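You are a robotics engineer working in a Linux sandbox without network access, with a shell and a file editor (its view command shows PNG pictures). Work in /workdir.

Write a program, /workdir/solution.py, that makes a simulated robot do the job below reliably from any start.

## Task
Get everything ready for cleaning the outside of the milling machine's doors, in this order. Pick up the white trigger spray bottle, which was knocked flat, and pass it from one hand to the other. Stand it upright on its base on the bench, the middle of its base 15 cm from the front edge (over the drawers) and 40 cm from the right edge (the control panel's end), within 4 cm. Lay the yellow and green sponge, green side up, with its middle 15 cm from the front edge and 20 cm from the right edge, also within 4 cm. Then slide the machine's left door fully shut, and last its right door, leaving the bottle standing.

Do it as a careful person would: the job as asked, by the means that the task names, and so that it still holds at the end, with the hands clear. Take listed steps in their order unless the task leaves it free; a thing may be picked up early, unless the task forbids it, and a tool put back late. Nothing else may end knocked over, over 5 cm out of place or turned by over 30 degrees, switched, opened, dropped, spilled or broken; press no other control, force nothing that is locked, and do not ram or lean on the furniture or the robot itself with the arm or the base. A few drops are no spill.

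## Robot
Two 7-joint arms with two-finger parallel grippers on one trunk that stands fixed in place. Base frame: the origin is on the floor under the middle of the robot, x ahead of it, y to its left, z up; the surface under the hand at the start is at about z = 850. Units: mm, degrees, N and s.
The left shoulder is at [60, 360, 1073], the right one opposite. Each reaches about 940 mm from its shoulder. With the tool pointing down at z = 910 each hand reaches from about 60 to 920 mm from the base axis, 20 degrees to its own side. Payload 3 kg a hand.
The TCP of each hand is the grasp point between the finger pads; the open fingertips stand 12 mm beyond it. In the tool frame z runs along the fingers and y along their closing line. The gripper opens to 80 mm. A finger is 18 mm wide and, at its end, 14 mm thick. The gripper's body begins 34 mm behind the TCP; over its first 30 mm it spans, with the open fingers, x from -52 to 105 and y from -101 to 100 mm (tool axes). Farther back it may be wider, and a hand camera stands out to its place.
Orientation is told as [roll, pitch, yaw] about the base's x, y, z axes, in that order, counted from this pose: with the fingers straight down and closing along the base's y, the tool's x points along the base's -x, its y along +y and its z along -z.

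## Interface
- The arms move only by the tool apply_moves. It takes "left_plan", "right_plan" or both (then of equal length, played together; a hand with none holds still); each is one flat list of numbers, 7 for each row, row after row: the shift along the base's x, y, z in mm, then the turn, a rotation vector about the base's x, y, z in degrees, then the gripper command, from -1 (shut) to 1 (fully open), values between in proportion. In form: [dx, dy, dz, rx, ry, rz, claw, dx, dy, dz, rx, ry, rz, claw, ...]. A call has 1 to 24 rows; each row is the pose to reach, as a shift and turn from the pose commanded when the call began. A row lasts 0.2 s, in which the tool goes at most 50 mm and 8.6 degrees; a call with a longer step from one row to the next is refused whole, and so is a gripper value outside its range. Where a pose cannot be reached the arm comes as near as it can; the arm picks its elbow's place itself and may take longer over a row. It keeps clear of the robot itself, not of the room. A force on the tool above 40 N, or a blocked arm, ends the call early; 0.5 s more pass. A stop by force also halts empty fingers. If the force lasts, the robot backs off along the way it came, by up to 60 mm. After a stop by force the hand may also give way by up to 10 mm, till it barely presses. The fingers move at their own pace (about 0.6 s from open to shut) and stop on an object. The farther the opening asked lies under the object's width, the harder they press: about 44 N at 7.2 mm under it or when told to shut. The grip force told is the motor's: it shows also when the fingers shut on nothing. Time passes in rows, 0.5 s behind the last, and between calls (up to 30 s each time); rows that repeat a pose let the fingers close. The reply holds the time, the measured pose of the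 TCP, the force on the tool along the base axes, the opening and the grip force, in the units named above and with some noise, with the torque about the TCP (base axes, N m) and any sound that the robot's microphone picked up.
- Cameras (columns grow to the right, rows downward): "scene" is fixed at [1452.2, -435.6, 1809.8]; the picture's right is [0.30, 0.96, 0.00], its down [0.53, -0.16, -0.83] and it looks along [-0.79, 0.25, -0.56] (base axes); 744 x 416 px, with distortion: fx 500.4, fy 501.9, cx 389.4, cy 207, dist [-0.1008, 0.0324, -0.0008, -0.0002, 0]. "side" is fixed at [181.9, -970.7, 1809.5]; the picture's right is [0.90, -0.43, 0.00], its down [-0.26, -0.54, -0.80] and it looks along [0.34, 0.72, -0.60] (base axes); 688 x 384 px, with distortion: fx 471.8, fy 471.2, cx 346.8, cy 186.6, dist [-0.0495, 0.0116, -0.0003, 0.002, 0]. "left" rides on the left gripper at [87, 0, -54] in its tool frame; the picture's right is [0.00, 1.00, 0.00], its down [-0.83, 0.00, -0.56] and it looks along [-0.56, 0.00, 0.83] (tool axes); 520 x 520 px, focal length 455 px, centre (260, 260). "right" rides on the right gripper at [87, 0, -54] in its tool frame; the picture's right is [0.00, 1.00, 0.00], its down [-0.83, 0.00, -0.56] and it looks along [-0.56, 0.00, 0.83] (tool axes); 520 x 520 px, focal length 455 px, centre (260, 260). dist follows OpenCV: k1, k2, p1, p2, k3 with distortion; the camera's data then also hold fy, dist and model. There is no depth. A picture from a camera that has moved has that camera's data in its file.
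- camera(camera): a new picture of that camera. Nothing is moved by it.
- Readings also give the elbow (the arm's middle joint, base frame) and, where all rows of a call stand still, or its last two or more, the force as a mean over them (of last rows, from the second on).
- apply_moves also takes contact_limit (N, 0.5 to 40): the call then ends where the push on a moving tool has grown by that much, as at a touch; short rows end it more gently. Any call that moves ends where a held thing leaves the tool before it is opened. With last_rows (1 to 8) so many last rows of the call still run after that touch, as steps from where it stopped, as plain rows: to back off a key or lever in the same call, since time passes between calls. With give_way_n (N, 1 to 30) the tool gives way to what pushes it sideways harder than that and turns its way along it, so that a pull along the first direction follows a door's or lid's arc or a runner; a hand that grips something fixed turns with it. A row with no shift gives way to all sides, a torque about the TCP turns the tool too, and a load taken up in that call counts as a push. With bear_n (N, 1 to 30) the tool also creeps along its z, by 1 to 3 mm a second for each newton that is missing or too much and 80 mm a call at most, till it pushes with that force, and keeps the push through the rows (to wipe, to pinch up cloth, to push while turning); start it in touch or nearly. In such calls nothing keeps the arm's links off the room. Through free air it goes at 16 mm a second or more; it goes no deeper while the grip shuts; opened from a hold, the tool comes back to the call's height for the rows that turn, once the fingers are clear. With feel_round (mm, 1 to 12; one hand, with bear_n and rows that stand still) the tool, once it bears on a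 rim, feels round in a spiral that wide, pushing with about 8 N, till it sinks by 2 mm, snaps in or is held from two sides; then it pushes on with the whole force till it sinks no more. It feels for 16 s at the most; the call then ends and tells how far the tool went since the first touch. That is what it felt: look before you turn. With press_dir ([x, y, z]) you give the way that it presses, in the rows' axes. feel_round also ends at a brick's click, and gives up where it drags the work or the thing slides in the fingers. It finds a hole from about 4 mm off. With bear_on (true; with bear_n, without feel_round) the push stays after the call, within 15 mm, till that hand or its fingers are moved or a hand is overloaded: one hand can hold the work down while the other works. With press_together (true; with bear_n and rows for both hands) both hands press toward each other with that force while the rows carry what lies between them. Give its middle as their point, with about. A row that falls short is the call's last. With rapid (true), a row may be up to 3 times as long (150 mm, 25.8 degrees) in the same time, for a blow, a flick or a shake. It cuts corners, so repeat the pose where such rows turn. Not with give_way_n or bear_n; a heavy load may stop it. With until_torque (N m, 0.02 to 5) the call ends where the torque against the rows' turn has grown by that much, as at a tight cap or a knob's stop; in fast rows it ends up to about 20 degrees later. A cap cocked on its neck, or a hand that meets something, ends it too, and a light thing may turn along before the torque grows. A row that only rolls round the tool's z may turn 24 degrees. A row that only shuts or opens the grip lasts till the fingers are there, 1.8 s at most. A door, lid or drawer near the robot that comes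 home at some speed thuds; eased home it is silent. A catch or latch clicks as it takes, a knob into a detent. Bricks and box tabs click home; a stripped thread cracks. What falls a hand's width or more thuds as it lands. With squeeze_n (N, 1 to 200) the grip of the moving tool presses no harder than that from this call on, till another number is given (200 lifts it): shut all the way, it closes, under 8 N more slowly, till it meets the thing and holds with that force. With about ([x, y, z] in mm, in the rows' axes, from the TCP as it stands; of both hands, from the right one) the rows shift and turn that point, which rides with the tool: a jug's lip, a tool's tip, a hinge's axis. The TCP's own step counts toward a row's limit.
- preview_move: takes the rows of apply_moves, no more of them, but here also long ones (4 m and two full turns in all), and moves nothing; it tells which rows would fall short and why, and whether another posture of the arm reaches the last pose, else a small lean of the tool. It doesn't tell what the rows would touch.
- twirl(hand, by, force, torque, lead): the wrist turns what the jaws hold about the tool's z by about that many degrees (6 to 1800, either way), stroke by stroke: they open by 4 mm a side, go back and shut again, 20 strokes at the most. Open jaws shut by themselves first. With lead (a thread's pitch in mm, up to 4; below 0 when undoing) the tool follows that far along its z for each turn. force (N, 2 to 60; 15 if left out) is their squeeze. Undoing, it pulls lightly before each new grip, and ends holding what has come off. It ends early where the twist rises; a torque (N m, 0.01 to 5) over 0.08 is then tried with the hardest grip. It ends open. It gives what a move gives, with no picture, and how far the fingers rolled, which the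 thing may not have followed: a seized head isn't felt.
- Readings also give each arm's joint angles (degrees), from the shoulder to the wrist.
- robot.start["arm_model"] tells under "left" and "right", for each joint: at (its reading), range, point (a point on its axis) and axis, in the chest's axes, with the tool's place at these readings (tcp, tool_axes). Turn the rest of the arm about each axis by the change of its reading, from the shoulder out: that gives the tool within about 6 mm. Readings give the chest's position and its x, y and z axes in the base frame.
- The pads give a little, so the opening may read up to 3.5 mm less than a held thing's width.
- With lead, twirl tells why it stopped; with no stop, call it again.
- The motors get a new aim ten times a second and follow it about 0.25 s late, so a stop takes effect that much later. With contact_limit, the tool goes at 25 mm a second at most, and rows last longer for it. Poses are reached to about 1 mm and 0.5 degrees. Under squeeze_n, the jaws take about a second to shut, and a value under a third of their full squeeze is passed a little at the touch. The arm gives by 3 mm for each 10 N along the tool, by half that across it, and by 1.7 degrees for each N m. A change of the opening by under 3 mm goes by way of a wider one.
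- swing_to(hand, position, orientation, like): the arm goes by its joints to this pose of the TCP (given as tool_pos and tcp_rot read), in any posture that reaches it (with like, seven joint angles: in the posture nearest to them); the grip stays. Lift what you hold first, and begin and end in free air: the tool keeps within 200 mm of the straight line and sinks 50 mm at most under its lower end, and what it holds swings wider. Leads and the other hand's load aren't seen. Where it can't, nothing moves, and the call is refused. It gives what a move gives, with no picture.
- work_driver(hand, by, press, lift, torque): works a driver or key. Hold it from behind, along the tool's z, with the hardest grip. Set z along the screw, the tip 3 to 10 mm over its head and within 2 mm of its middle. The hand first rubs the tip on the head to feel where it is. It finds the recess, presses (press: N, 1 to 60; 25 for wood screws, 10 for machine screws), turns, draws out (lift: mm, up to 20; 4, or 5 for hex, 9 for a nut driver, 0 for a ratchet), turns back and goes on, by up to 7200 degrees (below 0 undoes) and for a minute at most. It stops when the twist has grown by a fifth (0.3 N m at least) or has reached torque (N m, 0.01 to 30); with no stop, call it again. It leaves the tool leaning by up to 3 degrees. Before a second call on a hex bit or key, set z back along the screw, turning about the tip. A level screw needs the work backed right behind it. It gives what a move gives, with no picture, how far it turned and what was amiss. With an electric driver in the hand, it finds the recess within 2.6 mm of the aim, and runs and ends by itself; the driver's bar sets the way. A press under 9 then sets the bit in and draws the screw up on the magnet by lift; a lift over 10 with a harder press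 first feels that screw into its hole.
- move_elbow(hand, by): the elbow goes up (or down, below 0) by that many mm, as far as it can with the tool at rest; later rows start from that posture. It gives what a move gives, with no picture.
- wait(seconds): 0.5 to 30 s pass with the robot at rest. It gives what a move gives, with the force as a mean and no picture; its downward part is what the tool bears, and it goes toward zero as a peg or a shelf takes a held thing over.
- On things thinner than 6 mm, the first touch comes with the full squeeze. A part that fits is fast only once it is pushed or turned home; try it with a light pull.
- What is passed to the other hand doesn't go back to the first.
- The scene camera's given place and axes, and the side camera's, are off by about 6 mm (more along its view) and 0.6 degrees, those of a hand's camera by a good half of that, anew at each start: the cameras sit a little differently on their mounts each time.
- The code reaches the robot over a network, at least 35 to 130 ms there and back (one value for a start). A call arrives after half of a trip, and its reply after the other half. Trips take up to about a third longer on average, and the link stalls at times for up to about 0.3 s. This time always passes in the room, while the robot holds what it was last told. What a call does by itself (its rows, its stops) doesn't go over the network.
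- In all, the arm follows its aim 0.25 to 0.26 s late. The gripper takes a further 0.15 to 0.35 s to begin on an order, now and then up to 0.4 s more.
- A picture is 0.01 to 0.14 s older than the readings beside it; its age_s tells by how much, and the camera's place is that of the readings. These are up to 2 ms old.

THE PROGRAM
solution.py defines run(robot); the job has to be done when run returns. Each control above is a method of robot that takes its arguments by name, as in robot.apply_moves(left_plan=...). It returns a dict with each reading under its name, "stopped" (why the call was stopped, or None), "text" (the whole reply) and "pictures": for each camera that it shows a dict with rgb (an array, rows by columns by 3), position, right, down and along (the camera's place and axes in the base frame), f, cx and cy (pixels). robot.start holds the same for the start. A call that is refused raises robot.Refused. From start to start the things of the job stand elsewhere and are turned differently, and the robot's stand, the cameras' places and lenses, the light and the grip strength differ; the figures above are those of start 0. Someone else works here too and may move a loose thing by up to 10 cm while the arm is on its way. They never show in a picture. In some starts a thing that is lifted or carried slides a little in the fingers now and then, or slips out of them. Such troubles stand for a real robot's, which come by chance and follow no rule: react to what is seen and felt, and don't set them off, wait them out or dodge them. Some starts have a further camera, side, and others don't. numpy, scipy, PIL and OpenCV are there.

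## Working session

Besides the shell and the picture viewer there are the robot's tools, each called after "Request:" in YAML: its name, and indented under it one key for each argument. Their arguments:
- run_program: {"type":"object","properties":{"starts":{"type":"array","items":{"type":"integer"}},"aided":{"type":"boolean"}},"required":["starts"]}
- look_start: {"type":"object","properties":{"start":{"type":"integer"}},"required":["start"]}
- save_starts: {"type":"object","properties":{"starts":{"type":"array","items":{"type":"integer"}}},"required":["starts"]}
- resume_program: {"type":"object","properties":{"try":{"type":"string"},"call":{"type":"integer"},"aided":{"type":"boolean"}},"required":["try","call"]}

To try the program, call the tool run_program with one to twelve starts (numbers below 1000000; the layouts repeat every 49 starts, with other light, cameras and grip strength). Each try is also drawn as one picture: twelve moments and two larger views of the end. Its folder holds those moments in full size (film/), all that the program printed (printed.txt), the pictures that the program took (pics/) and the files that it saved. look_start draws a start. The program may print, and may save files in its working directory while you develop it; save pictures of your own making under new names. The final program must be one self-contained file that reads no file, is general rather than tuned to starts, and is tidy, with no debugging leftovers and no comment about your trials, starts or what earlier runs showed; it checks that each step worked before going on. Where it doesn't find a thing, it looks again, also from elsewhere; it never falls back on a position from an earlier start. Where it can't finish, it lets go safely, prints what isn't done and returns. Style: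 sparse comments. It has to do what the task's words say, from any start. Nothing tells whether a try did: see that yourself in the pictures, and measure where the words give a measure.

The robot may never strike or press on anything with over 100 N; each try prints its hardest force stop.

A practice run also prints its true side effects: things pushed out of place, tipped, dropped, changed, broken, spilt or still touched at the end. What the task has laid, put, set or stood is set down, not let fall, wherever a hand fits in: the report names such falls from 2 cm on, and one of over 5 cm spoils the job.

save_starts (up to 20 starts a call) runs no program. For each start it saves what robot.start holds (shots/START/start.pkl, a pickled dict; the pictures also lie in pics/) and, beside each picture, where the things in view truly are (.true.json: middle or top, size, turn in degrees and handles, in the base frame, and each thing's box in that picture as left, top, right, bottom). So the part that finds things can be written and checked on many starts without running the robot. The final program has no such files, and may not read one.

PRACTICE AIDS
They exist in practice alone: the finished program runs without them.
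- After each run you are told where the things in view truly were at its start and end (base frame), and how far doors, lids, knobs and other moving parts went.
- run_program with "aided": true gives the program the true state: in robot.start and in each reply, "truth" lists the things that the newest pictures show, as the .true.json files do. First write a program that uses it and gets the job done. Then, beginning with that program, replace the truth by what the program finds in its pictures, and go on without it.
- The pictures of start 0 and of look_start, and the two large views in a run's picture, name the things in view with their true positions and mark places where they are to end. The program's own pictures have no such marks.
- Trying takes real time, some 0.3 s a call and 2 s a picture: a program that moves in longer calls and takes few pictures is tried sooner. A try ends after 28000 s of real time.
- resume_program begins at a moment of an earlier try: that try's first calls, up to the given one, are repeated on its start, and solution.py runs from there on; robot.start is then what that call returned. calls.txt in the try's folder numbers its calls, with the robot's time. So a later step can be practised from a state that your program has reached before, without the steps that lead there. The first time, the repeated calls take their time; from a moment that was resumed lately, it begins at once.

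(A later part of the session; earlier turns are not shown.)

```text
s 56.7 B [427, -101, 985] 0.0 0 S [446, 66, 866] L [446, 65, 1198] 0.2 79.7 0.0 R [431, -151, 1299] 0.3 63.9  []
s 58.1 B [427, -101, 985] 0.0 0 S [446, 66, 866] L [446, 67, 1066] -0.4 79.7 0.1 R [431, -151, 1299] -0.3 63.9  []
s 59.4 B [427, -101, 985] 0.0 0 S [446, 66, 866] L [445, 66, 965] -0.1 79.7 0.1 R [430, -151, 1299] -0.7 63.9  []
s 60.2 B [427, -101, 985] 0.0 0 S [446, 66, 866] L [447, 66, 928] 0.4 79.7 0.0 R [430, -151, 1299] 0.1 63.9  []
t 63.3 B [427, -101, 985] 0.0 0 S [446, 66, 866] L [446, 66, 868] -0.3 79.7 0.1 R [431, -151, 1299] 0.5 63.9  []
grip 67.2 B [427, -101, 985] 0.0 0 S [446, 66, 867] L [446, 66, 867] -0.5 29.7 12.2 R [431, -151, 1299] -0.7 63.9  []
u 68.7 B [427, -101, 985] 0.0 0 S [446, 66, 926] L [446, 66, 926] 0.3 29.7 11.7 R [431, -151, 1299] 0.0 63.9  []
v 71.3 B [427, -101, 985] 0.0 0 S [446, 217, 925] L [446, 217, 925] -0.3 29.7 11.8 R [431, -151, 1299] 0.0 63.9  []
w 74.2 B [427, -101, 985] 0.0 0 S [447, 65, 927] L [446, 65, 927] 0.3 29.7 11.8 R [431, -151, 1299] 0.2 63.9  []
x 77.6 B [427, -101, 985] 0.0 0 S [446, 66, 867] L [446, 66, 866] 1.5 29.7 11.6 R [430, -151, 1299] 0.2 63.9 stopped in row 7 (left hand): the force on the tool changed by as much as was asked; the commanded pose now lies on the row's line, as far along as th []
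y 80.1 B [427, -101, 985] 0.0 0 S [446, 65, 866] L [446, 66, 866] -0.3 80.2 0.1 R [431, -151, 1299] 0.9 63.9  []
z 82.1 B [427, -101, 985] 0.0 0 S [446, 65, 866] L [445, 65, 965] -1.1 80.2 0.0 R [430, -151, 1299] -0.2 63.9  []

start 16: the program ran to its end; ended at 82 s after 39 calls; force stops 0; side effects: none; picture: runs/008_start16/film.png
truly, at the start (base frame, mm): spray bottle middle [463.0, 361.0, 877.0], turned -51.0 degrees; loading bench top [585.0, 125.0, 850.0], turned -90.0 degrees; sponge middle [437.0, 107.0, 866.0]; left sliding door middle [1019.0, 541.0, 1372.0], slid to 353.0 (shut 0.0, open 353.0); right sliding door middle [1019.0, -577.0, 1372.0], slid to 353.0 (shut 0.0, open 353.0)
truly, at the end (base frame, mm): spray bottle middle [428.0, -100.0, 985.0], turned 0.0 degrees; loading bench top [585.0, 125.0, 850.0], turned -90.0 degrees; sponge middle [437.0, 106.0, 866.0]; left sliding door middle [1019.0, 541.0, 1372.0], slid to 353.0 (shut 0.0, open 353.0); right sliding door middle [1019.0, -577.0, 1372.0], slid to 353.0 (shut 0.0, open 353.0); oilstone middle [605.0, 150.0, 862.0], turned -15.0 degrees; spray bottle trigger middle [392.0, -100.0, 1075.0], turned to -0.0 degrees (shut 0.0, open 20.0); chuck lever middle [589.0, 301.0, 896.0], turned to 90.2 degrees (shut 0.0, open 100.0); job card middle [605.0, -110.0, 851.0], turned -87.0 degrees; right chuck jaw middle [668.0, 321.0, 911.0], slid to 7.9 (shut 0.0, open 10.0); round aluminium slug middle [758.0, 54.0, 870.0], turned -90.0 degrees; round aluminium slug middle [758.0, -20.0, 870.0], turned -40.0 degrees; round aluminium slug middle [690.0, 360.0, 917.0], turned -87.0 degrees; left chuck jaw middle [668.0, 398.0, 911.0], slid to 7.9 (shut 0.0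, open 10.0); spoked aluminium wheel middle [805.0, 190.0, 864.0], turned -80.0 degrees; round aluminium slug middle [758.0, -94.0, 870.0], turned 10.0 degrees
truly, parts that move: left sliding door slides from 0 (shut) to 353 (open) mm: 353 at the start, 353 to 353 on the way, 353 at the end; right sliding door slides from 0 (shut) to 353 (open) mm: 353 at the start, 353 to 353 on the way, 353 at the end; chuck lever turns from 0 (shut) to 100 (open) degrees: 90.2 at the start, 90.2 to 90.2 on the way, 90.2 at the end; spray bottle trigger turns from 0 (shut) to 20 (open) degrees: -0 at the start, -0 to -0 on the way, -0 at the end; right chuck jaw slides from 0 (shut) to 10 (open) mm: 7.9 at the start, 7.9 to 7.9 on the way, 7.9 at the end; left chuck jaw slides from 0 (shut) to 10 (open) mm: 7.9 at the start, 7.9 to 7.9 on the way, 7.9 at the end; rear chuck jaw slides from 0 (shut) to 10 (open) mm: 7.9 at the start, 7.9 to 7.9 on the way, 7.9 at the end

m 40.9 B [428, -50, 1032] 0.0 0 S [437, 107, 866] L [430, 49, 1093] 0.5 41.8 0.0 R [430, -51, 1150] -1.9 24.2  []
wait 42.6 B [428, -50, 1032] 0.0 0 S [437, 107, 866] L [430, 49, 1093] 0.8 41.8 0.1 R [430, -50, 1150] -2.0 24.2  []
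n 44.0 B [427, -100, 1007] 0.0 0 S [437, 107, 866] L [430, 49, 1093] -0.2 41.8 0.0 R [430, -100, 1126] -1.7 24.2  []
o 46.7 B [428, -100, 985] 0.0 0 S [437, 107, 866] L [430, 49, 1093] -0.4 41.8 0.1 R [431, -100, 1104] -0.1 24.2 stopped in row 10 (right hand): the force on the tool changed by as much as was asked; the commanded pose now lies on the row's line, as far along as  []
p 48.8 B [428, -100, 985] 0.0 0 S [437, 107, 866] L [430, 49, 1093] -0.6 41.8 0.0 R [431, -100, 1104] 0.1 64.1  []
q 51.6 B [428, -100, 985] 0.0 0 S [437, 107, 866] L [430, 49, 1093] -0.8 41.8 0.2 R [429, -150, 1300] 0.2 64.1  []
r 53.6 B [428, -100, 985] 0.0 0 S [437, 107, 866] L [429, 101, 1242] 0.5 41.8 0.1 R [430, -150, 1300] 0.0 64.1  []
s 56.9 B [428, -100, 985] 0.0 0 S [437, 107, 866] L [437, 106, 1195] -0.5 79.9 0.0 R [429, -149, 1300] 0.1 64.1  []
s 58.3 B [428, -100, 985] 0.0 0 S [437, 107, 866] L [437, 105, 1066] -0.4 79.9 0.1 R [429, -150, 1300] 0.7 64.1  []
s 59.5 B [428, -100, 985] 0.0 0 S [437, 107, 866] L [438, 110, 968] 0.0 79.9 0.0 R [430, -150, 1300] 0.5 64.1  []
s 60.6 B [428, -100, 985] 0.0 0 S [437, 107, 866] L [435, 107, 926] 0.2 79.9 0.1 R [429, -150, 1300] 0.0 64.1  []
t 63.5 B [428, -100, 985] 0.0 0 S [437, 107, 866] L [436, 107, 868] 0.7 79.9 0.0 R [430, -150, 1300] -0.4 64.1  []
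grip 67.7 B [428, -100, 985] 0.0 0 S [437, 107, 867] L [436, 107, 868] -0.7 30.8 10.6 R [430, -150, 1300] 0.4 64.1  []
u 69.2 B [428, -100, 985] 0.0 0 S [439, 106, 925] L [438, 106, 926] -1.6 28.1 13.2 R [430, -150, 1300] -0.7 64.1  []
v 72.0 B [428, -100, 985] 0.0 0 S [438, 257, 927] L [438, 257, 927] -0.7 28.1 12.8 R [430, -150, 1300] 0.1 64.1  []
w 74.6 B [428, -100, 985] 0.0 0 S [438, 110, 924] L [438, 110, 924] -0.1 28.1 12.3 R [430, -150, 1300] 0.4 64.1  []
x 78.1 B [428, -100, 985] 0.0 0 S [437, 107, 867] L [436, 106, 866] 1.3 28.1 12.5 R [430, -150, 1300] 1.0 64.1 stopped in row 7 (left hand): the force on the tool changed by as much as was asked; the commanded pose now lies on the row's line, as far along as th []
y 80.3 B [428, -100, 985] 0.0 0 S [437, 106, 866] L [436, 106, 866] -0.2 79.8 0.0 R [430, -150, 1300] -0.4 64.1  []
z 82.3 B [428, -100, 985] 0.0 0 S [437, 106, 866] L [437, 108, 964] -0.8 79.8 0.1 R [430, -150, 1300] -0.2 64.1  []

start 17: the program ran to its end; ended at 83 s after 39 calls; force stops 0; side effects: none; picture: runs/008_start17/film.png
truly, at the start (base frame, mm): spray bottle middle [413.0, 411.0, 877.0], turned -51.0 degrees; loading bench top [535.0, 175.0, 850.0], turned -90.0 degrees; sponge middle [347.0, 147.0, 866.0]; left sliding door middle [969.0, 591.0, 1372.0], slid to 353.0 (shut 0.0, open 353.0); right sliding door middle [969.0, -526.0, 1372.0], slid to 353.0 (shut 0.0, open 353.0)
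truly, at the end (base frame, mm): spray bottle middle [374.0, -50.0, 985.0], turned 0.0 degrees; loading bench top [535.0, 175.0, 850.0], turned -90.0 degrees; sponge middle [348.0, 146.0, 866.0]; left sliding door middle [969.0, 591.0, 1372.0], slid to 353.0 (shut 0.0, open 353.0); right sliding door middle [969.0, -526.0, 1372.0], slid to 353.0 (shut 0.0, open 353.0); spray bottle trigger middle [337.0, -50.0, 1075.0], turned to -0.0 degrees (shut 0.0, open 20.0); oilstone middle [555.0, 200.0, 862.0], turned -15.0 degrees; chuck lever middle [539.0, 351.0, 896.0], turned to 90.2 degrees (shut 0.0, open 100.0); job card middle [555.0, -60.0, 851.0], turned -87.0 degrees; right chuck jaw middle [618.0, 372.0, 911.0], slid to 7.9 (shut 0.0, open 10.0); clamp drawer middle [401.0, -110.0, 721.0], slid to 0.0 (shut 0.0, open 380.0); round aluminium slug middle [708.0, 104.0, 870.0], turned -90.0 degrees; round aluminium slug middle [708.0, 30.0, 870.0], turned -40.0 degrees; round aluminium slug middle [640.0, 410.0, 917.0], turned -87.0 degrees; tool drawer middle [401.0, 460.0, 721.0], slid to 0.0 (shut 0.0, open 380.0); inspection stamp middle [525.0, -200.0, 885.0], turned -85.0 degrees
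truly, parts that move: left sliding door slides from 0 (shut) to 353 (open) mm: 353 at the start, 353 to 353 on the way, 353 at the end; right sliding door slides from 0 (shut) to 353 (open) mm: 353 at the start, 353 to 353 on the way, 353 at the end; chuck lever turns from 0 (shut) to 100 (open) degrees: 90.2 at the start, 90.2 to 90.2 on the way, 90.2 at the end; right chuck jaw slides from 0 (shut) to 10 (open) mm: 7.9 at the start, 7.9 to 7.9 on the way, 7.9 at the end; spray bottle trigger turns from 0 (shut) to 20 (open) degrees: -0 at the start, -0 to -0 on the way, -0 at the end; left chuck jaw slides from 0 (shut) to 10 (open) mm: 7.9 at the start, 7.9 to 7.9 on the way, 7.9 at the end; rear chuck jaw slides from 0 (shut) to 10 (open) mm: 7.9 at the start, 7.9 to 7.9 on the way, 7.9 at the end; tool drawer slides from 0 (shut) to 380 (open) mm: 0 at the start, 0 to 0 on the way, 0 at the end
 1149] -3.5 24.0  []
m 43.1 B [376, 1, 1030] 0.0 1 S [347, 147, 866] L [379, 101, 1092] -0.4 41.8 0.1 R [381, 1, 1150] -1.7 24.0  []
wait 44.7 B [377, 1, 1030] 0.0 1 S [347, 147, 866] L [379, 101, 1092] 0.8 41.8 0.0 R [381, 1, 1150] -1.7 24.0  []
n 46.1 B [375, -50, 1005] 0.0 1 S [347, 147, 866] L [379, 101, 1092] 0.2 41.8 0.2 R [380, -50, 1125] -1.7 24.0  []
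o 48.8 B [376, -50, 985] 0.0 1 S [347, 147, 866] L [379, 100, 1092] -0.8 41.8 0.0 R [380, -50, 1106] -0.3 24.0 stopped in row 10 (right hand): the force on the tool changed by as much as was asked; the commanded pose now lies on the row's line, as far along as  []
p 50.8 B [374, -50, 985] 0.0 0 S [347, 147, 866] L [379, 100, 1092] 0.9 41.8 0.1 R [380, -50, 1106] -0.1 64.1  []
q 53.6 B [374, -50, 985] 0.0 0 S [347, 147, 866] L [379, 101, 1092] -0.7 41.8 0.0 R [380, -102, 1300] -0.4 64.1  []
r 55.6 B [374, -50, 985] 0.0 0 S [347, 147, 866] L [380, 151, 1243] -0.4 41.8 0.0 R [380, -101, 1300] 0.2 64.1  []
s 58.0 B [374, -50, 985] 0.0 0 S [347, 147, 866] L [346, 146, 1195] 0.4 79.7 0.1 R [380, -101, 1299] 0.1 64.1  []
s 59.4 B [374, -50, 985] 0.0 0 S [347, 147, 866] L [347, 148, 1067] 0.0 79.7 0.1 R [380, -100, 1299] 0.3 64.1  []
s 60.6 B [374, -50, 985] 0.0 0 S [347, 147, 866] L [347, 147, 966] 0.4 79.7 0.0 R [380, -101, 1299] 0.1 64.1  []
s 61.4 B [374, -50, 985] 0.0 0 S [347, 147, 866] L [346, 146, 925] 0.4 79.7 0.0 R [380, -101, 1299] 0.7 64.1  []
t 64.3 B [374, -50, 985] 0.0 0 S [347, 147, 866] L [348, 147, 868] 0.0 79.7 0.1 R [380, -101, 1299] -0.8 64.1  []
grip 68.7 B [374, -50, 985] 0.0 0 S [347, 147, 867] L [347, 147, 868] -0.6 30.8 10.4 R [380, -101, 1299] -1.1 64.1  []
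u 70.1 B [374, -50, 985] 0.0 0 S [347, 147, 925] L [347, 147, 926] -0.2 27.4 13.4 R [380, -101, 1299] -0.8 64.1  []
v 72.7 B [374, -50, 985] 0.0 0 S [347, 296, 925] L [346, 297, 926] 0.4 27.4 13.4 R [380, -101, 1299] -0.2 64.1  []
w 75.3 B [374, -50, 985] 0.0 0 S [349, 147, 924] L [349, 148, 925] -0.4 27.4 13.2 R [380, -101, 1299] 0.6 64.1  []
x 78.7 B [374, -50, 985] 0.0 0 S [347, 147, 867] L [347, 147, 867] 0.7 27.4 13.5 R [380, -101, 1299] -0.2 64.1 stopped in row 7 (left hand): the force on the tool changed by as much as was asked; the commanded pose now lies on the row's line, as far along as th []
y 81.3 B [374, -50, 985] 0.0 0 S [348, 146, 866] L [347, 147, 867] -0.4 80.0 0.0 R [380, -101, 1299] -0.1 64.1  []
z 83.3 B [374, -50, 985] 0.0 0 S [348, 146, 866] L [346, 148, 966] -0.1 80.0 0.1 R [380, -101, 1299] -0.3 64.1  []

start 18: the program ran to its end; ended at 80 s after 39 calls; force stops 0; side effects: none; picture: runs/008_start18/film.png
truly, at the start (base frame, mm): spray bottle middle [463.0, 361.0, 877.0], turned -51.0 degrees; loading bench top [585.0, 125.0, 850.0], turned -90.0 degrees; sponge middle [481.0, 104.0, 866.0]; left sliding door middle [1019.0, 541.0, 1372.0], slid to 353.0 (shut 0.0, open 353.0); right sliding door middle [1019.0, -577.0, 1372.0], slid to 353.0 (shut 0.0, open 353.0)
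truly, at the end (base frame, mm): spray bottle middle [429.0, -101.0, 985.0], turned 0.0 degrees; loading bench top [585.0, 125.0, 850.0], turned -90.0 degrees; sponge middle [485.0, 102.0, 866.0]; left sliding door middle [1019.0, 541.0, 1372.0], slid to 353.0 (shut 0.0, open 353.0); right sliding door middle [1019.0, -577.0, 1372.0], slid to 353.0 (shut 0.0, open 353.0); oilstone middle [605.0, 150.0, 862.0], turned -15.0 degrees; chuck lever middle [589.0, 301.0, 896.0], turned to 90.2 degrees (shut 0.0, open 100.0); spray bottle trigger middle [392.0, -101.0, 1075.0], turned to -0.0 degrees (shut 0.0, open 20.0); job card middle [605.0, -110.0, 851.0], turned -87.0 degrees; right chuck jaw middle [668.0, 321.0, 911.0], slid to 7.9 (shut 0.0, open 10.0); round aluminium slug middle [758.0, 54.0, 870.0], turned -90.0 degrees; round aluminium slug middle [758.0, -20.0, 870.0], turned -40.0 degrees; round aluminium slug middle [690.0, 360.0, 917.0], turned -87.0 degrees; spoked aluminium wheel middle [805.0, 190.0, 864.0], turned -80.0 degrees; left chuck jaw middle [668.0, 398.0, 911.0], slid to 7.9 (shut 0.0, open 10.0); round aluminium slug middle [758.0, -94.0, 870.0], turned 10.0 degrees
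truly, parts that move: left sliding door slides from 0 (shut) to 353 (open) mm: 353 at the start, 353 to 353 on the way, 353 at the end; right sliding door slides from 0 (shut) to 353 (open) mm: 353 at the start, 353 to 353 on the way, 353 at the end; spray bottle trigger turns from 0 (shut) to 20 (open) degrees: -0 at the start, -0 to -0 on the way, -0 at the end; chuck lever turns from 0 (shut) to 100 (open) degrees: 90.2 at the start, 90.2 to 90.2 on the way, 90.2 at the end; right chuck jaw slides from 0 (shut) to 10 (open) mm: 7.9 at the start, 7.9 to 7.9 on the way, 7.9 at the end; left chuck jaw slides from 0 (shut) to 10 (open) mm: 7.9 at the start, 7.9 to 7.9 on the way, 7.9 at the end; rear chuck jaw slides from 0 (shut) to 10 (open) mm: 7.9 at the start, 7.9 to 7.9 on the way, 7.9 at the end
 39.9 B [429, -50, 1031] 0.0 1 S [481, 104, 866] L [431, 51, 1092] 0.1 41.9 0.0 R [431, -50, 1152] -2.5 23.9  []
wait 41.5 B [430, -50, 1031] 0.0 1 S [481, 104, 866] L [431, 51, 1092] -0.2 41.9 0.1 R [431, -49, 1152] -2.7 23.9  []
n 42.9 B [427, -102, 1005] 0.0 0 S [481, 104, 866] L [431, 51, 1092] -0.3 41.9 0.1 R [428, -101, 1125] -2.1 23.9  []
o 45.4 B [428, -100, 985] 0.0 0 S [481, 104, 866] L [431, 51, 1092] -1.8 41.9 0.0 R [430, -100, 1106] 0.0 23.9 stopped in row 10 (right hand): the force on the tool changed by as much as was asked; the commanded pose now lies on the row's line, as far along as  []
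p 47.4 B [429, -101, 985] 0.0 0 S [481, 104, 866] L [431, 51, 1092] -0.2 41.9 0.0 R [430, -100, 1106] -0.5 64.2  []
q 50.1 B [429, -101, 985] 0.0 0 S [481, 104, 866] L [431, 51, 1092] 0.1 41.9 0.1 R [428, -151, 1302] -0.6 64.2  []
r 52.1 B [429, -101, 985] 0.0 0 S [481, 104, 866] L [430, 99, 1244] -0.4 41.9 0.0 R [428, -150, 1302] -0.6 64.2  []
s 55.1 B [429, -101, 985] 0.0 0 S [481, 104, 866] L [481, 106, 1195] -0.3 79.9 0.0 R [428, -150, 1302] 0.0 64.2  []
s 56.4 B [429, -101, 985] 0.0 0 S [481, 104, 866] L [479, 102, 1066] 0.7 79.9 0.0 R [428, -150, 1302] -0.5 64.2  []
s 57.6 B [429, -101, 985] 0.0 0 S [481, 104, 866] L [484, 105, 965] 0.4 79.9 0.1 R [428, -150, 1302] -0.3 64.2  []
s 58.4 B [429, -101, 985] 0.0 0 S [481, 104, 866] L [483, 102, 926] 0.8 79.9 0.1 R [428, -150, 1303] 0.3 64.2  []
t 61.2 B [429, -101, 985] 0.0 0 S [481, 104, 866] L [477, 105, 867] -0.1 79.9 0.1 R [429, -150, 1303] -0.3 64.2  []
grip 65.3 B [429, -101, 985] 0.0 0 S [481, 104, 869] L [477, 105, 867] -0.5 30.0 11.4 R [429, -150, 1303] -0.2 64.2  []
u 66.7 B [429, -101, 985] 0.0 0 S [486, 102, 927] L [482, 103, 925] -0.3 30.2 11.4 R [429, -150, 1303] 0.5 64.2  []
v 69.4 B [429, -101, 985] 0.0 0 S [486, 256, 929] L [482, 257, 927] -0.7 30.2 11.3 R [429, -150, 1303] 0.2 64.2  []
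w 72.2 B [429, -101, 985] 0.0 0 S [486, 102, 930] L [481, 104, 928] -1.4 30.2 12.0 R [429, -150, 1303] 0.6 64.2  []
x 75.6 B [429, -101, 985] 0.0 0 S [486, 102, 867] L [482, 103, 865] 1.2 30.2 11.3 R [428, -150, 1303] 0.1 64.2 stopped in row 7 (left hand): the force on the tool changed by as much as was asked; the commanded pose now lies on the row's line, as far along as th []
y 77.8 B [429, -101, 985] 0.0 0 S [485, 102, 866] L [482, 103, 866] 0.0 80.0 0.0 R [429, -150, 1303] 0.5 64.2  []
z 80.0 B [429, -101, 985] 0.0 0 S [485, 102, 866] L [480, 104, 965] -0.5 80.0 0.1 R [429, -150, 1303] -0.4 64.2  []

start 20: the program ran to its end; ended at 29 s after 18 calls; force stops 0; side effects: none; picture: runs/008_start20/film.png
truly, at the start (base frame, mm): spray bottle middle [413.0, 361.0, 877.0], turned -51.0 degrees; loading bench top [535.0, 125.0, 850.0], turned -90.0 degrees; sponge middle [421.0, 159.0, 866.0]; left sliding door middle [969.0, 541.0, 1372.0], slid to 353.0 (shut 0.0, open 353.0); right sliding door middle [969.0, -577.0, 1372.0], slid to 353.0 (shut 0.0, open 353.0)
truly, at the end (base frame, mm): spray bottle middle [404.0, 359.0, 877.0], turned -49.0 degrees; loading bench top [535.0, 125.0, 850.0], turned -90.0 degrees; sponge middle [421.0, 159.0, 866.0]; left sliding door middle [969.0, 541.0, 1372.0], slid to 353.0 (shut 0.0, open 353.0); right sliding door middle [969.0, -577.0, 1372.0], slid to 353.0 (shut 0.0, open 353.0); job card middle [555.0, -110.0, 851.0], turned -87.0 degrees; inspection stamp middle [525.0, -250.0, 885.0], turned -85.0 degrees; oilstone middle [555.0, 150.0, 862.0], turned -15.0 degrees; clamp drawer middle [401.0, -160.0, 721.0], slid to 0.0 (shut 0.0, open 380.0); round aluminium slug middle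 [708.0, -20.0, 870.0], turned -40.0 degrees; round aluminium slug middle [708.0, -94.0, 870.0], turned 10.0 degrees; round aluminium slug middle [708.0, 54.0, 870.0], turned -90.0 degrees; ink pad middle [525.0, -360.0, 856.0], turned -93.0 degrees; chip brush middle [610.0, -330.0, 858.0], turned 88.0 degrees; chuck lever middle [539.0, 301.0, 896.0], turned to 90.2 degrees (shut 0.0, open 100.0); blue parts tray middle [745.0, -20.0, 859.0], turned -90.0 degrees
truly, parts that move: left sliding door slides from 0 (shut) to 353 (open) mm: 353 at the start, 353 to 353 on the way, 353 at the end; right sliding door slides from 0 (shut) to 353 (open) mm: 353 at the start, 353 to 353 on the way, 353 at the end; chuck lever turns from 0 (shut) to 100 (open) degrees: 90.2 at the start, 90.2 to 90.2 on the way, 90.2 at the end; right chuck jaw slides from 0 (shut) to 10 (open) mm: 7.9 at the start, 7.9 to 7.9 on the way, 7.9 at the end; spray bottle trigger turns from 0 (shut) to 20 (open) degrees: -0 at the start, -0 to -0 on the way, -0 at the end; left chuck jaw slides from 0 (shut) to 10 (open) mm: 7.9 at the start, 7.9 to 7.9 on the way, 7.9 at the end; rear chuck jaw slides from 0 (shut) to 10 (open) mm: 7.9 at the start, 7.9 to 7.9 on the way, 7.9 at the end; clamp drawer slides from 0 (shut) to 380 (open) mm: 0 at the start, 0 to 0 on the way, 0 at the end
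0 0.0 B [413, 361, 877] -51.0 91 S [421, 159, 866] L [432, 221, 1428] -0.8 79.8 0.1 R [428, -228, 1413] 0.0 79.9  []
a 2.8 B [413, 361, 877] -51.0 91 S [421, 159, 866] L [450, 280, 1150] -0.1 56.0 0.0 R [400, -350, 1300] 0.5 79.9  []
b 5.7 B [413, 361, 877] -51.0 91 S [421, 159, 866] L [370, 323, 1077] -0.3 56.0 0.1 R [400, -350, 1300] 0.7 79.9  []
b 6.9 B [413, 361, 877] -51.0 91 S [421, 159, 866] L [370, 324, 977] -0.7 56.0 0.2 R [400, -350, 1300] 0.7 79.9  []
b 7.9 B [413, 361, 877] -51.0 91 S [421, 159, 866] L [370, 324, 937] -0.1 56.0 0.0 R [400, -350, 1300] -0.4 79.9  []
b 8.7 B [413, 361, 877] -51.0 91 S [421, 159, 866] L [370, 324, 932] 0.0 56.0 0.0 R [400, -350, 1300] 0.3 79.9  []
c 11.5 B [413, 361, 877] -51.0 91 S [421, 159, 866] L [370, 324, 878] 0.7 55.7 0.1 R [400, -350, 1300] 0.7 79.9  []
grip 13.5 B [413, 362, 877] -51.0 91 S [421, 159, 866] L [370, 324, 878] 0.7 30.2 43.6 R [400, -350, 1300] 0.9 79.9  []
up 14.9 B [404, 359, 877] -49.0 91 S [421, 159, 866] L [367, 321, 929] -0.2 0.0 33.9 R [400, -350, 1300] 0.0 79.9  []
up 15.8 B [404, 359, 877] -49.0 91 S [421, 159, 866] L [367, 322, 930] -0.9 0.0 33.4 R [400, -349, 1300] -0.3 79.9 stopped in row 2 (left hand): the held thing left the tool; the commanded pose is now the measured one []
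up 17.6 B [404, 359, 877] -49.0 91 S [421, 159, 866] L [377, 329, 1006] -0.3 0.0 33.6 R [401, -351, 1300] -0.4 79.9  []
up 18.9 B [404, 359, 877] -49.0 91 S [421, 159, 866] L [389, 340, 1031] 0.1 0.0 33.3 R [400, -350, 1301] -0.4 79.9  []
up 20.3 B [404, 359, 877] -49.0 91 S [421, 159, 866] L [401, 348, 1056] 0.7 0.0 32.9 R [400, -350, 1301] 0.6 79.9  []
up 21.7 B [404, 359, 877] -49.0 91 S [421, 159, 866] L [402, 348, 1090] 0.3 0.0 33.4 R [400, -350, 1301] 0.5 79.9  []
f 23.5 B [404, 359, 877] -49.0 91 S [421, 159, 866] L [401, 299, 1092] -0.4 0.0 33.0 R [401, -350, 1300] 0.7 79.9  []
g 26.1 B [404, 359, 877] -49.0 91 S [421, 159, 866] L [380, 100, 1091] -0.1 0.0 33.2 R [400, -350, 1300] 1.0 79.9  []
h 29.0 B [404, 359, 877] -49.0 91 S [421, 159, 866] L [379, -50, 1092] -0.4 0.0 33.0 R [400, -350, 1300] -0.5 79.9  []

start 21: the program ran to its end; ended at 29 s after 18 calls; force stops 0; side effects: none; picture: runs/008_start21/film.png
truly, at the start (base frame, mm): spray bottle middle [413.0, 361.0, 877.0], turned -51.0 degrees; loading bench top [535.0, 125.0, 850.0], turned -90.0 degrees; sponge middle [388.0, 122.0, 866.0]; left sliding door middle [969.0, 541.0, 1372.0], slid to 353.0 (shut 0.0, open 353.0); right sliding door middle [969.0, -576.0, 1372.0], slid to 353.0 (shut 0.0, open 353.0)
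truly, at the end (base frame, mm): spray bottle middle [398.0, 354.0, 878.0], turned -46.0 degrees; loading bench top [535.0, 125.0, 850.0], turned -90.0 degrees; sponge middle [388.0, 122.0, 866.0]; left sliding door middle [969.0, 541.0, 1372.0], slid to 353.0 (shut 0.0, open 353.0); right sliding door middle [969.0, -576.0, 1372.0], slid to 353.0 (shut 0.0, open 353.0); job card middle [555.0, -110.0, 851.0], turned -87.0 degrees; inspection stamp middle [525.0, -250.0, 885.0], turned -85.0 degrees; oilstone middle [555.0, 150.0, 862.0], turned -15.0 degrees; round aluminium slug middle [708.0, -20.0, 870.0], turned -40.0 degrees; round aluminium slug middle [708.0, -94.0, 870.0], turned 10.0 degrees; round aluminium slug middle [708.0, 54.0, 870.0], turned -90.0 degrees; ink pad middle [525.0, -360.0, 856.0], turned -93.0 degrees; chip brush middle [610.0, -330.0, 858.0], turned 88.0 degrees; spray bottle trigger middle [308.0, 318.0, 878.0], turned to -0.0 degrees (shut 0.0, open 20.0); chuck lever middle [539.0, 301.0, 896.0], turned to 90.2 degrees (shut 0.0, open 100.0); blue parts tray middle [745.0, -20.0, 859.0], turned -90.0 degrees
truly, parts that move: left sliding door slides from 0 (shut) to 353 (open) mm: 353 at the start, 353 to 353 on the way, 353 at the end; right sliding door slides from 0 (shut) to 353 (open) mm: 353 at the start, 353 to 353 on the way, 353 at the end; chuck lever turns from 0 (shut) to 100 (open) degrees: 90.2 at the start, 90.2 to 90.2 on the way, 90.2 at the end; right chuck jaw slides from 0 (shut) to 10 (open) mm: 7.9 at the start, 7.9 to 7.9 on the way, 7.9 at the end; spray bottle trigger turns from 0 (shut) to 20 (open) degrees: -0 at the start, -0 to -0 on the way, -0 at the end; left chuck jaw slides from 0 (shut) to 10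 (open) mm: 7.9 at the start, 7.9 to 7.9 on the way, 7.9 at the end; rear chuck jaw slides from 0 (shut) to 10 (open) mm: 7.9 at the start, 7.9 to 7.9 on the way, 7.9 at the end
0 0.0 B [413, 361, 877] -51.0 91 S [388, 122, 866] L [482, 192, 1346] 0.4 80.0 0.1 R [458, -248, 1385] -0.1 80.1  []
a 2.8 B [413, 361, 877] -51.0 91 S [388, 122, 866] L [450, 283, 1151] 0.1 55.9 0.1 R [401, -350, 1300] -0.4 80.1  []
b 5.6 B [413, 361, 877] -51.0 91 S [388, 122, 866] L [371, 321, 1076] 0.0 55.9 0.1 R [401, -350, 1300] 0.1 80.1  []
b 6.7 B [413, 361, 877] -51.0 91 S [388, 122, 866] L [369, 323, 977] -0.2 55.9 0.0 R [401, -350, 1300] -0.1 80.1  []
b 7.5 B [413, 361, 877] -51.0 91 S [388, 122, 866] L [369, 324, 936] -0.2 55.9 0.1 R [401, -350, 1300] -0.9 80.1  []
b 8.3 B [413, 361, 877] -51.0 91 S [388, 122, 866] L [371, 325, 932] -0.1 55.9 0.0 R [401, -350, 1300] -0.1 80.1  []
c 11.0 B [413, 361, 877] -51.0 91 S [388, 122, 866] L [372, 323, 880] 0.8 56.3 0.0 R [401, -350, 1300] 0.6 80.1  []
grip 12.9 B [413, 362, 877] -50.0 91 S [388, 122, 866] L [371, 323, 879] 0.6 30.2 30.0 R [401, -350, 1300] -0.2 80.1  []
up 14.5 B [398, 353, 878] -46.0 91 S [388, 122, 866] L [367, 321, 929] -1.1 0.0 21.9 R [401, -350, 1300] 0.5 80.1  []
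up 15.4 B [398, 354, 878] -46.0 91 S [388, 122, 866] L [367, 322, 933] -0.1 0.0 21.9 R [401, -349, 1300] 0.9 80.1 stopped in row 2 (left hand): the held thing left the tool; the commanded pose is now the measured one []
up 17.1 B [398, 354, 878] -46.0 91 S [388, 122, 866] L [378, 329, 1006] -0.8 0.0 21.8 R [401, -350, 1300] 0.1 80.1  []
up 18.5 B [398, 354, 878] -46.0 91 S [388, 122, 866] L [389, 339, 1032] 0.1 0.0 21.7 R [401, -350, 1300] 0.4 80.1  []
up 19.9 B [398, 354, 878] -46.0 91 S [388, 122, 866] L [401, 349, 1055] -1.3 0.0 22.1 R [401, -350, 1300] 0.1 80.1  []
up 21.2 B [398, 354, 878] -46.0 91 S [388, 122, 866] L [400, 349, 1090] 1.1 0.0 22.0 R [401, -350, 1300] 0.0 80.1  []
f 23.0 B [398, 354, 878] -46.0 91 S [388, 122, 866] L [402, 298, 1092] 0.9 0.0 21.8 R [401, -350, 1300] 1.2 80.1  []
g 25.6 B [398, 354, 878] -46.0 91 S [388, 122, 866] L [378, 100, 1093] 0.4 0.0 21.8 R [401, -350, 1300] 0.0 80.1  []
h 28.5 B [398, 354, 878] -46.0 91 S [388, 122, 866] L [381, -49, 1089] -0.2 0.0 22.2 R [401, -350, 1300] -0.6 80.1  []

start 22: the program ran to its end; ended at 80 s after 39 calls; force stops 0; side effects: none; picture: runs/008_start22/film.png
truly, at the start (base frame, mm): spray bottle middle [413.0, 361.0, 877.0], turned -51.0 degrees; loading bench top [535.0, 125.0, 850.0], turned -90.0 degrees; sponge middle [422.0, 90.0, 866.0]; left sliding door middle [969.0, 541.0, 1372.0], slid to 353.0 (shut 0.0, open 353.0); right sliding door middle [969.0, -576.0, 1372.0], slid to 353.0 (shut 0.0, open 353.0)
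truly, at the end (base frame, mm): spray bottle middle [377.0, -100.0, 985.0], turned 0.0 degrees; loading bench top [535.0, 125.0, 850.0], turned -90.0 degrees; sponge middle [422.0, 89.0, 866.0]; left sliding door middle [969.0, 541.0, 1372.0], slid to 353.0 (shut 0.0, open 353.0); right sliding door middle [969.0, -576.0, 1372.0], slid to 353.0 (shut 0.0, open 353.0); oilstone middle [555.0, 150.0, 862.0], turned -15.0 degrees; spray bottle trigger middle [340.0, -100.0, 1075.0], turned to -0.0 degrees (shut 0.0, open 20.0); chuck lever middle [539.0, 301.0, 896.0], turned to 90.2 degrees (shut 0.0, open 100.0); job card middle [555.0, -110.0, 851.0], turned -87.0 degrees; round aluminium slug middle [708.0, 54.0, 870.0], turned -90.0 degrees; right chuck jaw middle [618.0, 322.0, 911.0], slid to 7.9 (shut 0.0, open 10.0); round aluminium slug middle [708.0, -20.0, 870.0], turned -40.0 degrees; round aluminium slug middle [640.0, 360.0, 917.0], turned -87.0 degrees; round aluminium slug middle [708.0, -94.0, 870.0], turned 10.0 degrees; blue parts tray middle [745.0, -20.0, 859.0], turned -90.0 degrees; spoked aluminium wheel middle [755.0, 190.0, 864.0], turned -80.0 degrees
truly, parts that move: left sliding door slides from 0 (shut) to 353 (open) mm: 353 at the start, 353 to 353 on the way, 353 at the end; right sliding door slides from 0 (shut) to 353 (open) mm: 353 at the start, 353 to 353 on the way, 353 at the end; chuck lever turns from 0 (shut) to 100 (open) degrees: 90.2 at the start, 90.2 to 90.2 on the way, 90.2 at the end; right chuck jaw slides from 0 (shut) to 10 (open) mm: 7.9 at the start, 7.9 to 7.9 on the way, 7.9 at the end; spray bottle trigger turns from 0 (shut) to 20 (open) degrees: -0 at the start, -0 to -0 on the way, -0 at the end; left chuck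 jaw slides from 0 (shut) to 10 (open) mm: 7.9 at the start, 7.9 to 7.9 on the way, 7.9 at the end; rear chuck jaw slides from 0 (shut) to 10 (open) mm: 7.9 at the start, 7.9 to 7.9 on the way, 7.9 at the end
 R [381, -50, 1150] -2.7 24.1  []
m 40.3 B [377, -50, 1032] 0.0 0 S [422, 90, 866] L [379, 50, 1091] 0.3 41.6 0.0 R [381, -50, 1151] -3.4 24.1  []
wait 41.9 B [377, -50, 1032] 0.0 0 S [422, 90, 866] L [379, 50, 1091] -0.6 41.6 0.1 R [381, -50, 1151] -1.3 24.1  []
n 43.3 B [377, -100, 1006] 0.0 0 S [422, 90, 866] L [379, 50, 1091] 0.9 41.6 0.0 R [380, -101, 1125] -1.2 24.1  []
o 46.0 B [377, -100, 985] 0.0 0 S [422, 90, 866] L [379, 50, 1091] 0.5 41.6 0.0 R [380, -100, 1103] 0.5 24.1 stopped in row 10 (right hand): the force on the tool changed by as much as was asked; the commanded pose now lies on the row's line, as far along as  []
p 48.1 B [377, -100, 985] 0.0 0 S [422, 90, 866] L [379, 50, 1091] -0.4 41.6 0.0 R [380, -100, 1103] 0.4 64.2  []
q 50.9 B [377, -100, 985] 0.0 0 S [422, 90, 866] L [379, 50, 1091] 0.5 41.6 0.1 R [380, -150, 1298] 0.1 64.2  []
r 52.9 B [377, -100, 985] 0.0 0 S [422, 90, 866] L [382, 99, 1242] -0.4 41.6 0.0 R [380, -151, 1298] 0.0 64.2  []
s 54.9 B [377, -100, 985] 0.0 0 S [422, 90, 866] L [420, 91, 1197] -0.2 79.8 0.0 R [380, -150, 1298] 0.3 64.2  []
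s 56.3 B [377, -100, 985] 0.0 0 S [422, 90, 866] L [423, 89, 1066] 0.7 79.8 0.0 R [380, -150, 1298] -0.1 64.2  []
s 57.4 B [377, -100, 985] 0.0 0 S [422, 90, 866] L [420, 90, 966] -0.2 79.8 0.0 R [380, -151, 1298] -0.4 64.2  []
s 58.2 B [377, -100, 985] 0.0 0 S [422, 90, 866] L [424, 90, 927] 0.7 79.8 0.1 R [380, -150, 1299] 0.1 64.2  []
t 61.1 B [377, -100, 985] 0.0 0 S [422, 90, 866] L [422, 90, 868] 0.8 79.8 0.0 R [380, -150, 1298] 0.0 64.2  []
grip 65.4 B [377, -100, 985] 0.0 0 S [422, 90, 867] L [422, 90, 868] 0.0 31.0 10.6 R [380, -150, 1298] -0.2 64.2  []
u 66.8 B [377, -100, 985] 0.0 0 S [421, 91, 924] L [421, 91, 925] 0.0 31.0 11.0 R [380, -150, 1298] -0.7 64.2  []
v 69.4 B [377, -100, 985] 0.0 0 S [422, 240, 924] L [421, 240, 925] 0.5 31.0 11.2 R [380, -151, 1298] -0.1 64.2  []
w 72.0 B [377, -100, 985] 0.0 0 S [422, 89, 925] L [422, 89, 926] -0.1 31.0 10.9 R [380, -151, 1299] 0.6 64.2  []
x 75.3 B [377, -100, 985] 0.0 0 S [423, 89, 867] L [422, 90, 867] 1.4 31.0 10.4 R [380, -151, 1299] -0.6 64.2 stopped in row 7 (left hand): the force on the tool changed by as much as was asked; the commanded pose now lies on the row's line, as far along as th []
y 77.5 B [377, -100, 985] 0.0 0 S [422, 89, 866] L [422, 90, 867] 0.0 80.0 0.1 R [380, -151, 1299] 0.2 64.2  []
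z 79.5 B [377, -100, 985] 0.0 0 S [422, 89, 866] L [421, 91, 967] -0.4 80.0 0.0 R [380, -151, 1299] -0.5 64.2  []

start 23: the program ran to its end; ended at 85 s after 39 calls; force stops 0; side effects: none; picture: runs/008_start23/film.png
truly, at the start (base frame, mm): spray bottle middle [463.0, 361.0, 877.0], turned -51.0 degrees; loading bench top [585.0, 125.0, 850.0], turned -90.0 degrees; sponge middle [483.0, 105.0, 866.0]; left sliding door middle [1019.0, 541.0, 1372.0], slid to 353.0 (shut 0.0, open 353.0); right sliding door middle [1019.0, -577.0, 1372.0], slid to 353.0 (shut 0.0, open 353.0)
truly, at the end (base frame, mm): spray bottle middle [426.0, -102.0, 985.0], turned 0.0 degrees; loading bench top [585.0, 125.0, 850.0], turned -90.0 degrees; sponge middle [485.0, 106.0, 866.0]; left sliding door middle [1019.0, 541.0, 1372.0], slid to 353.0 (shut 0.0, open 353.0); right sliding door middle [1019.0, -577.0, 1372.0], slid to 353.0 (shut 0.0, open 353.0); oilstone middle [605.0, 150.0, 862.0], turned -15.0 degrees; spray bottle trigger middle [390.0, -102.0, 1075.0], turned to -0.0 degrees (shut 0.0, open 20.0); chuck lever middle [589.0, 301.0, 896.0], turned to 90.2 degrees (shut 0.0, open 100.0); job card middle [605.0, -110.0, 851.0], turned -87.0 degrees; right chuck jaw middle [668.0, 321.0, 911.0], slid to 7.9 (shut 0.0, open 10.0); round aluminium slug middle [758.0, 54.0, 870.0], turned -90.0 degrees; round aluminium slug middle [758.0, -20.0, 870.0], turned -40.0 degrees; round aluminium slug middle [690.0, 360.0, 917.0], turned -87.0 degrees; spoked aluminium wheel middle [805.0, 190.0, 864.0], turned -80.0 degrees; left chuck jaw middle [668.0, 398.0, 911.0], slid to 7.9 (shut 0.0, open 10.0); round aluminium slug middle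 [758.0, -94.0, 870.0], turned 10.0 degrees
truly, parts that move: left sliding door slides from 0 (shut) to 353 (open) mm: 353 at the start, 353 to 353 on the way, 353 at the end; right sliding door slides from 0 (shut) to 353 (open) mm: 353 at the start, 353 to 353 on the way, 353 at the end; chuck lever turns from 0 (shut) to 100 (open) degrees: 90.2 at the start, 90.2 to 90.2 on the way, 90.2 at the end; spray bottle trigger turns from 0 (shut) to 20 (open) degrees: -0 at the start, -0 to -0 on the way, -0 at the end; right chuck jaw slides from 0 (shut) to 10 (open) mm: 7.9 at the start, 7.9 to 7.9 on the way, 7.9 at the end; left chuck jaw slides from 0 (shut) to 10 (open) mm: 7.9 at the start, 7.9 to 7.9 on the way, 7.9 at the end; rear chuck jaw slides from 0 (shut) to 10 (open) mm: 7.9 at the start, 7.9 to 7.9 on the way, 7.9 at the end; tool drawer slides from 0 (shut) to 380 (open) mm: 0 at the start, 0 to 0 on the way, 0 at the end
m 42.8 B [428, -50, 1029] 0.0 0 S [483, 105, 866] L [430, 50, 1092] -0.1 41.5 0.1 R [431, -49, 1153] -2.1 23.9  []
wait 44.4 B [428, -50, 1029] 0.0 0 S [483, 105, 866] L [430, 50, 1092] 0.2 41.5 0.2 R [431, -49, 1153] -1.7 23.9  []
n 45.9 B [427, -100, 1001] 0.0 0 S [483, 105, 866] L [430, 50, 1092] -0.1 41.5 0.1 R [430, -100, 1125] -2.2 23.9  []
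o 48.3 B [426, -101, 985] 0.0 0 S [483, 105, 866] L [430, 50, 1092] -0.4 41.5 0.0 R [430, -100, 1108] 0.5 23.9 stopped in row 9 (right hand): the force on the tool changed by as much as was asked; the commanded pose now lies on the row's line, as far along as t []
p 50.4 B [426, -102, 985] 0.0 0 S [483, 105, 866] L [430, 50, 1092] -0.9 41.5 0.1 R [430, -100, 1108] -0.7 64.0  []
q 53.1 B [426, -102, 985] 0.0 0 S [483, 105, 866] L [430, 50, 1092] 0.5 41.5 0.1 R [430, -150, 1300] -0.6 64.0  []
r 55.1 B [426, -102, 985] 0.0 0 S [483, 105, 866] L [429, 99, 1242] -0.5 41.5 0.0 R [430, -149, 1300] -0.4 64.0  []
s 57.8 B [426, -102, 985] 0.0 0 S [483, 105, 866] L [484, 105, 1196] 0.0 79.3 0.0 R [430, -149, 1300] 0.1 64.0  []
s 59.2 B [426, -102, 985] 0.0 0 S [483, 105, 866] L [483, 106, 1065] -0.5 79.3 0.0 R [430, -149, 1300] -0.2 64.0  []
s 60.5 B [426, -102, 985] 0.0 0 S [483, 105, 866] L [483, 104, 965] -0.2 79.3 0.1 R [430, -149, 1300] -0.2 64.0  []
s 61.3 B [426, -102, 985] 0.0 0 S [483, 105, 866] L [484, 105, 926] -0.7 79.3 0.1 R [430, -149, 1300] -0.2 64.0  []
t 64.2 B [426, -102, 985] 0.0 0 S [483, 105, 866] L [481, 105, 869] 0.1 79.3 0.1 R [430, -149, 1300] 0.6 64.0  []
grip 70.5 B [426, -102, 985] 0.0 0 S [483, 105, 867] L [482, 105, 869] -0.6 32.1 10.7 R [430, -149, 1300] 0.7 64.0  []
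u 71.9 B [426, -102, 985] 0.0 0 S [484, 106, 923] L [483, 105, 926] 0.3 30.2 11.6 R [430, -149, 1300] 0.0 64.0  []
v 74.5 B [426, -102, 985] 0.0 0 S [485, 256, 925] L [484, 256, 927] 1.0 29.0 12.0 R [430, -150, 1300] 0.0 64.0  []
w 77.3 B [426, -102, 985] 0.0 0 S [483, 105, 923] L [482, 105, 925] 0.9 29.0 12.0 R [430, -149, 1300] -0.4 64.0  []
x 80.7 B [426, -102, 985] 0.0 0 S [485, 105, 867] L [484, 105, 868] 1.3 29.0 12.5 R [430, -149, 1300] 0.3 64.0 stopped in row 7 (left hand): the force on the tool changed by as much as was asked; the commanded pose now lies on the row's line, as far along as th []
y 83.0 B [426, -102, 985] 0.0 0 S [485, 106, 866] L [484, 105, 868] -0.1 79.8 0.0 R [430, -150, 1300] -0.5 64.0  []
z 85.0 B [426, -102, 985] 0.0 0 S [485, 106, 866] L [482, 105, 965] -0.3 79.8 0.1 R [430, -150, 1300] 0.5 64.0  []
```

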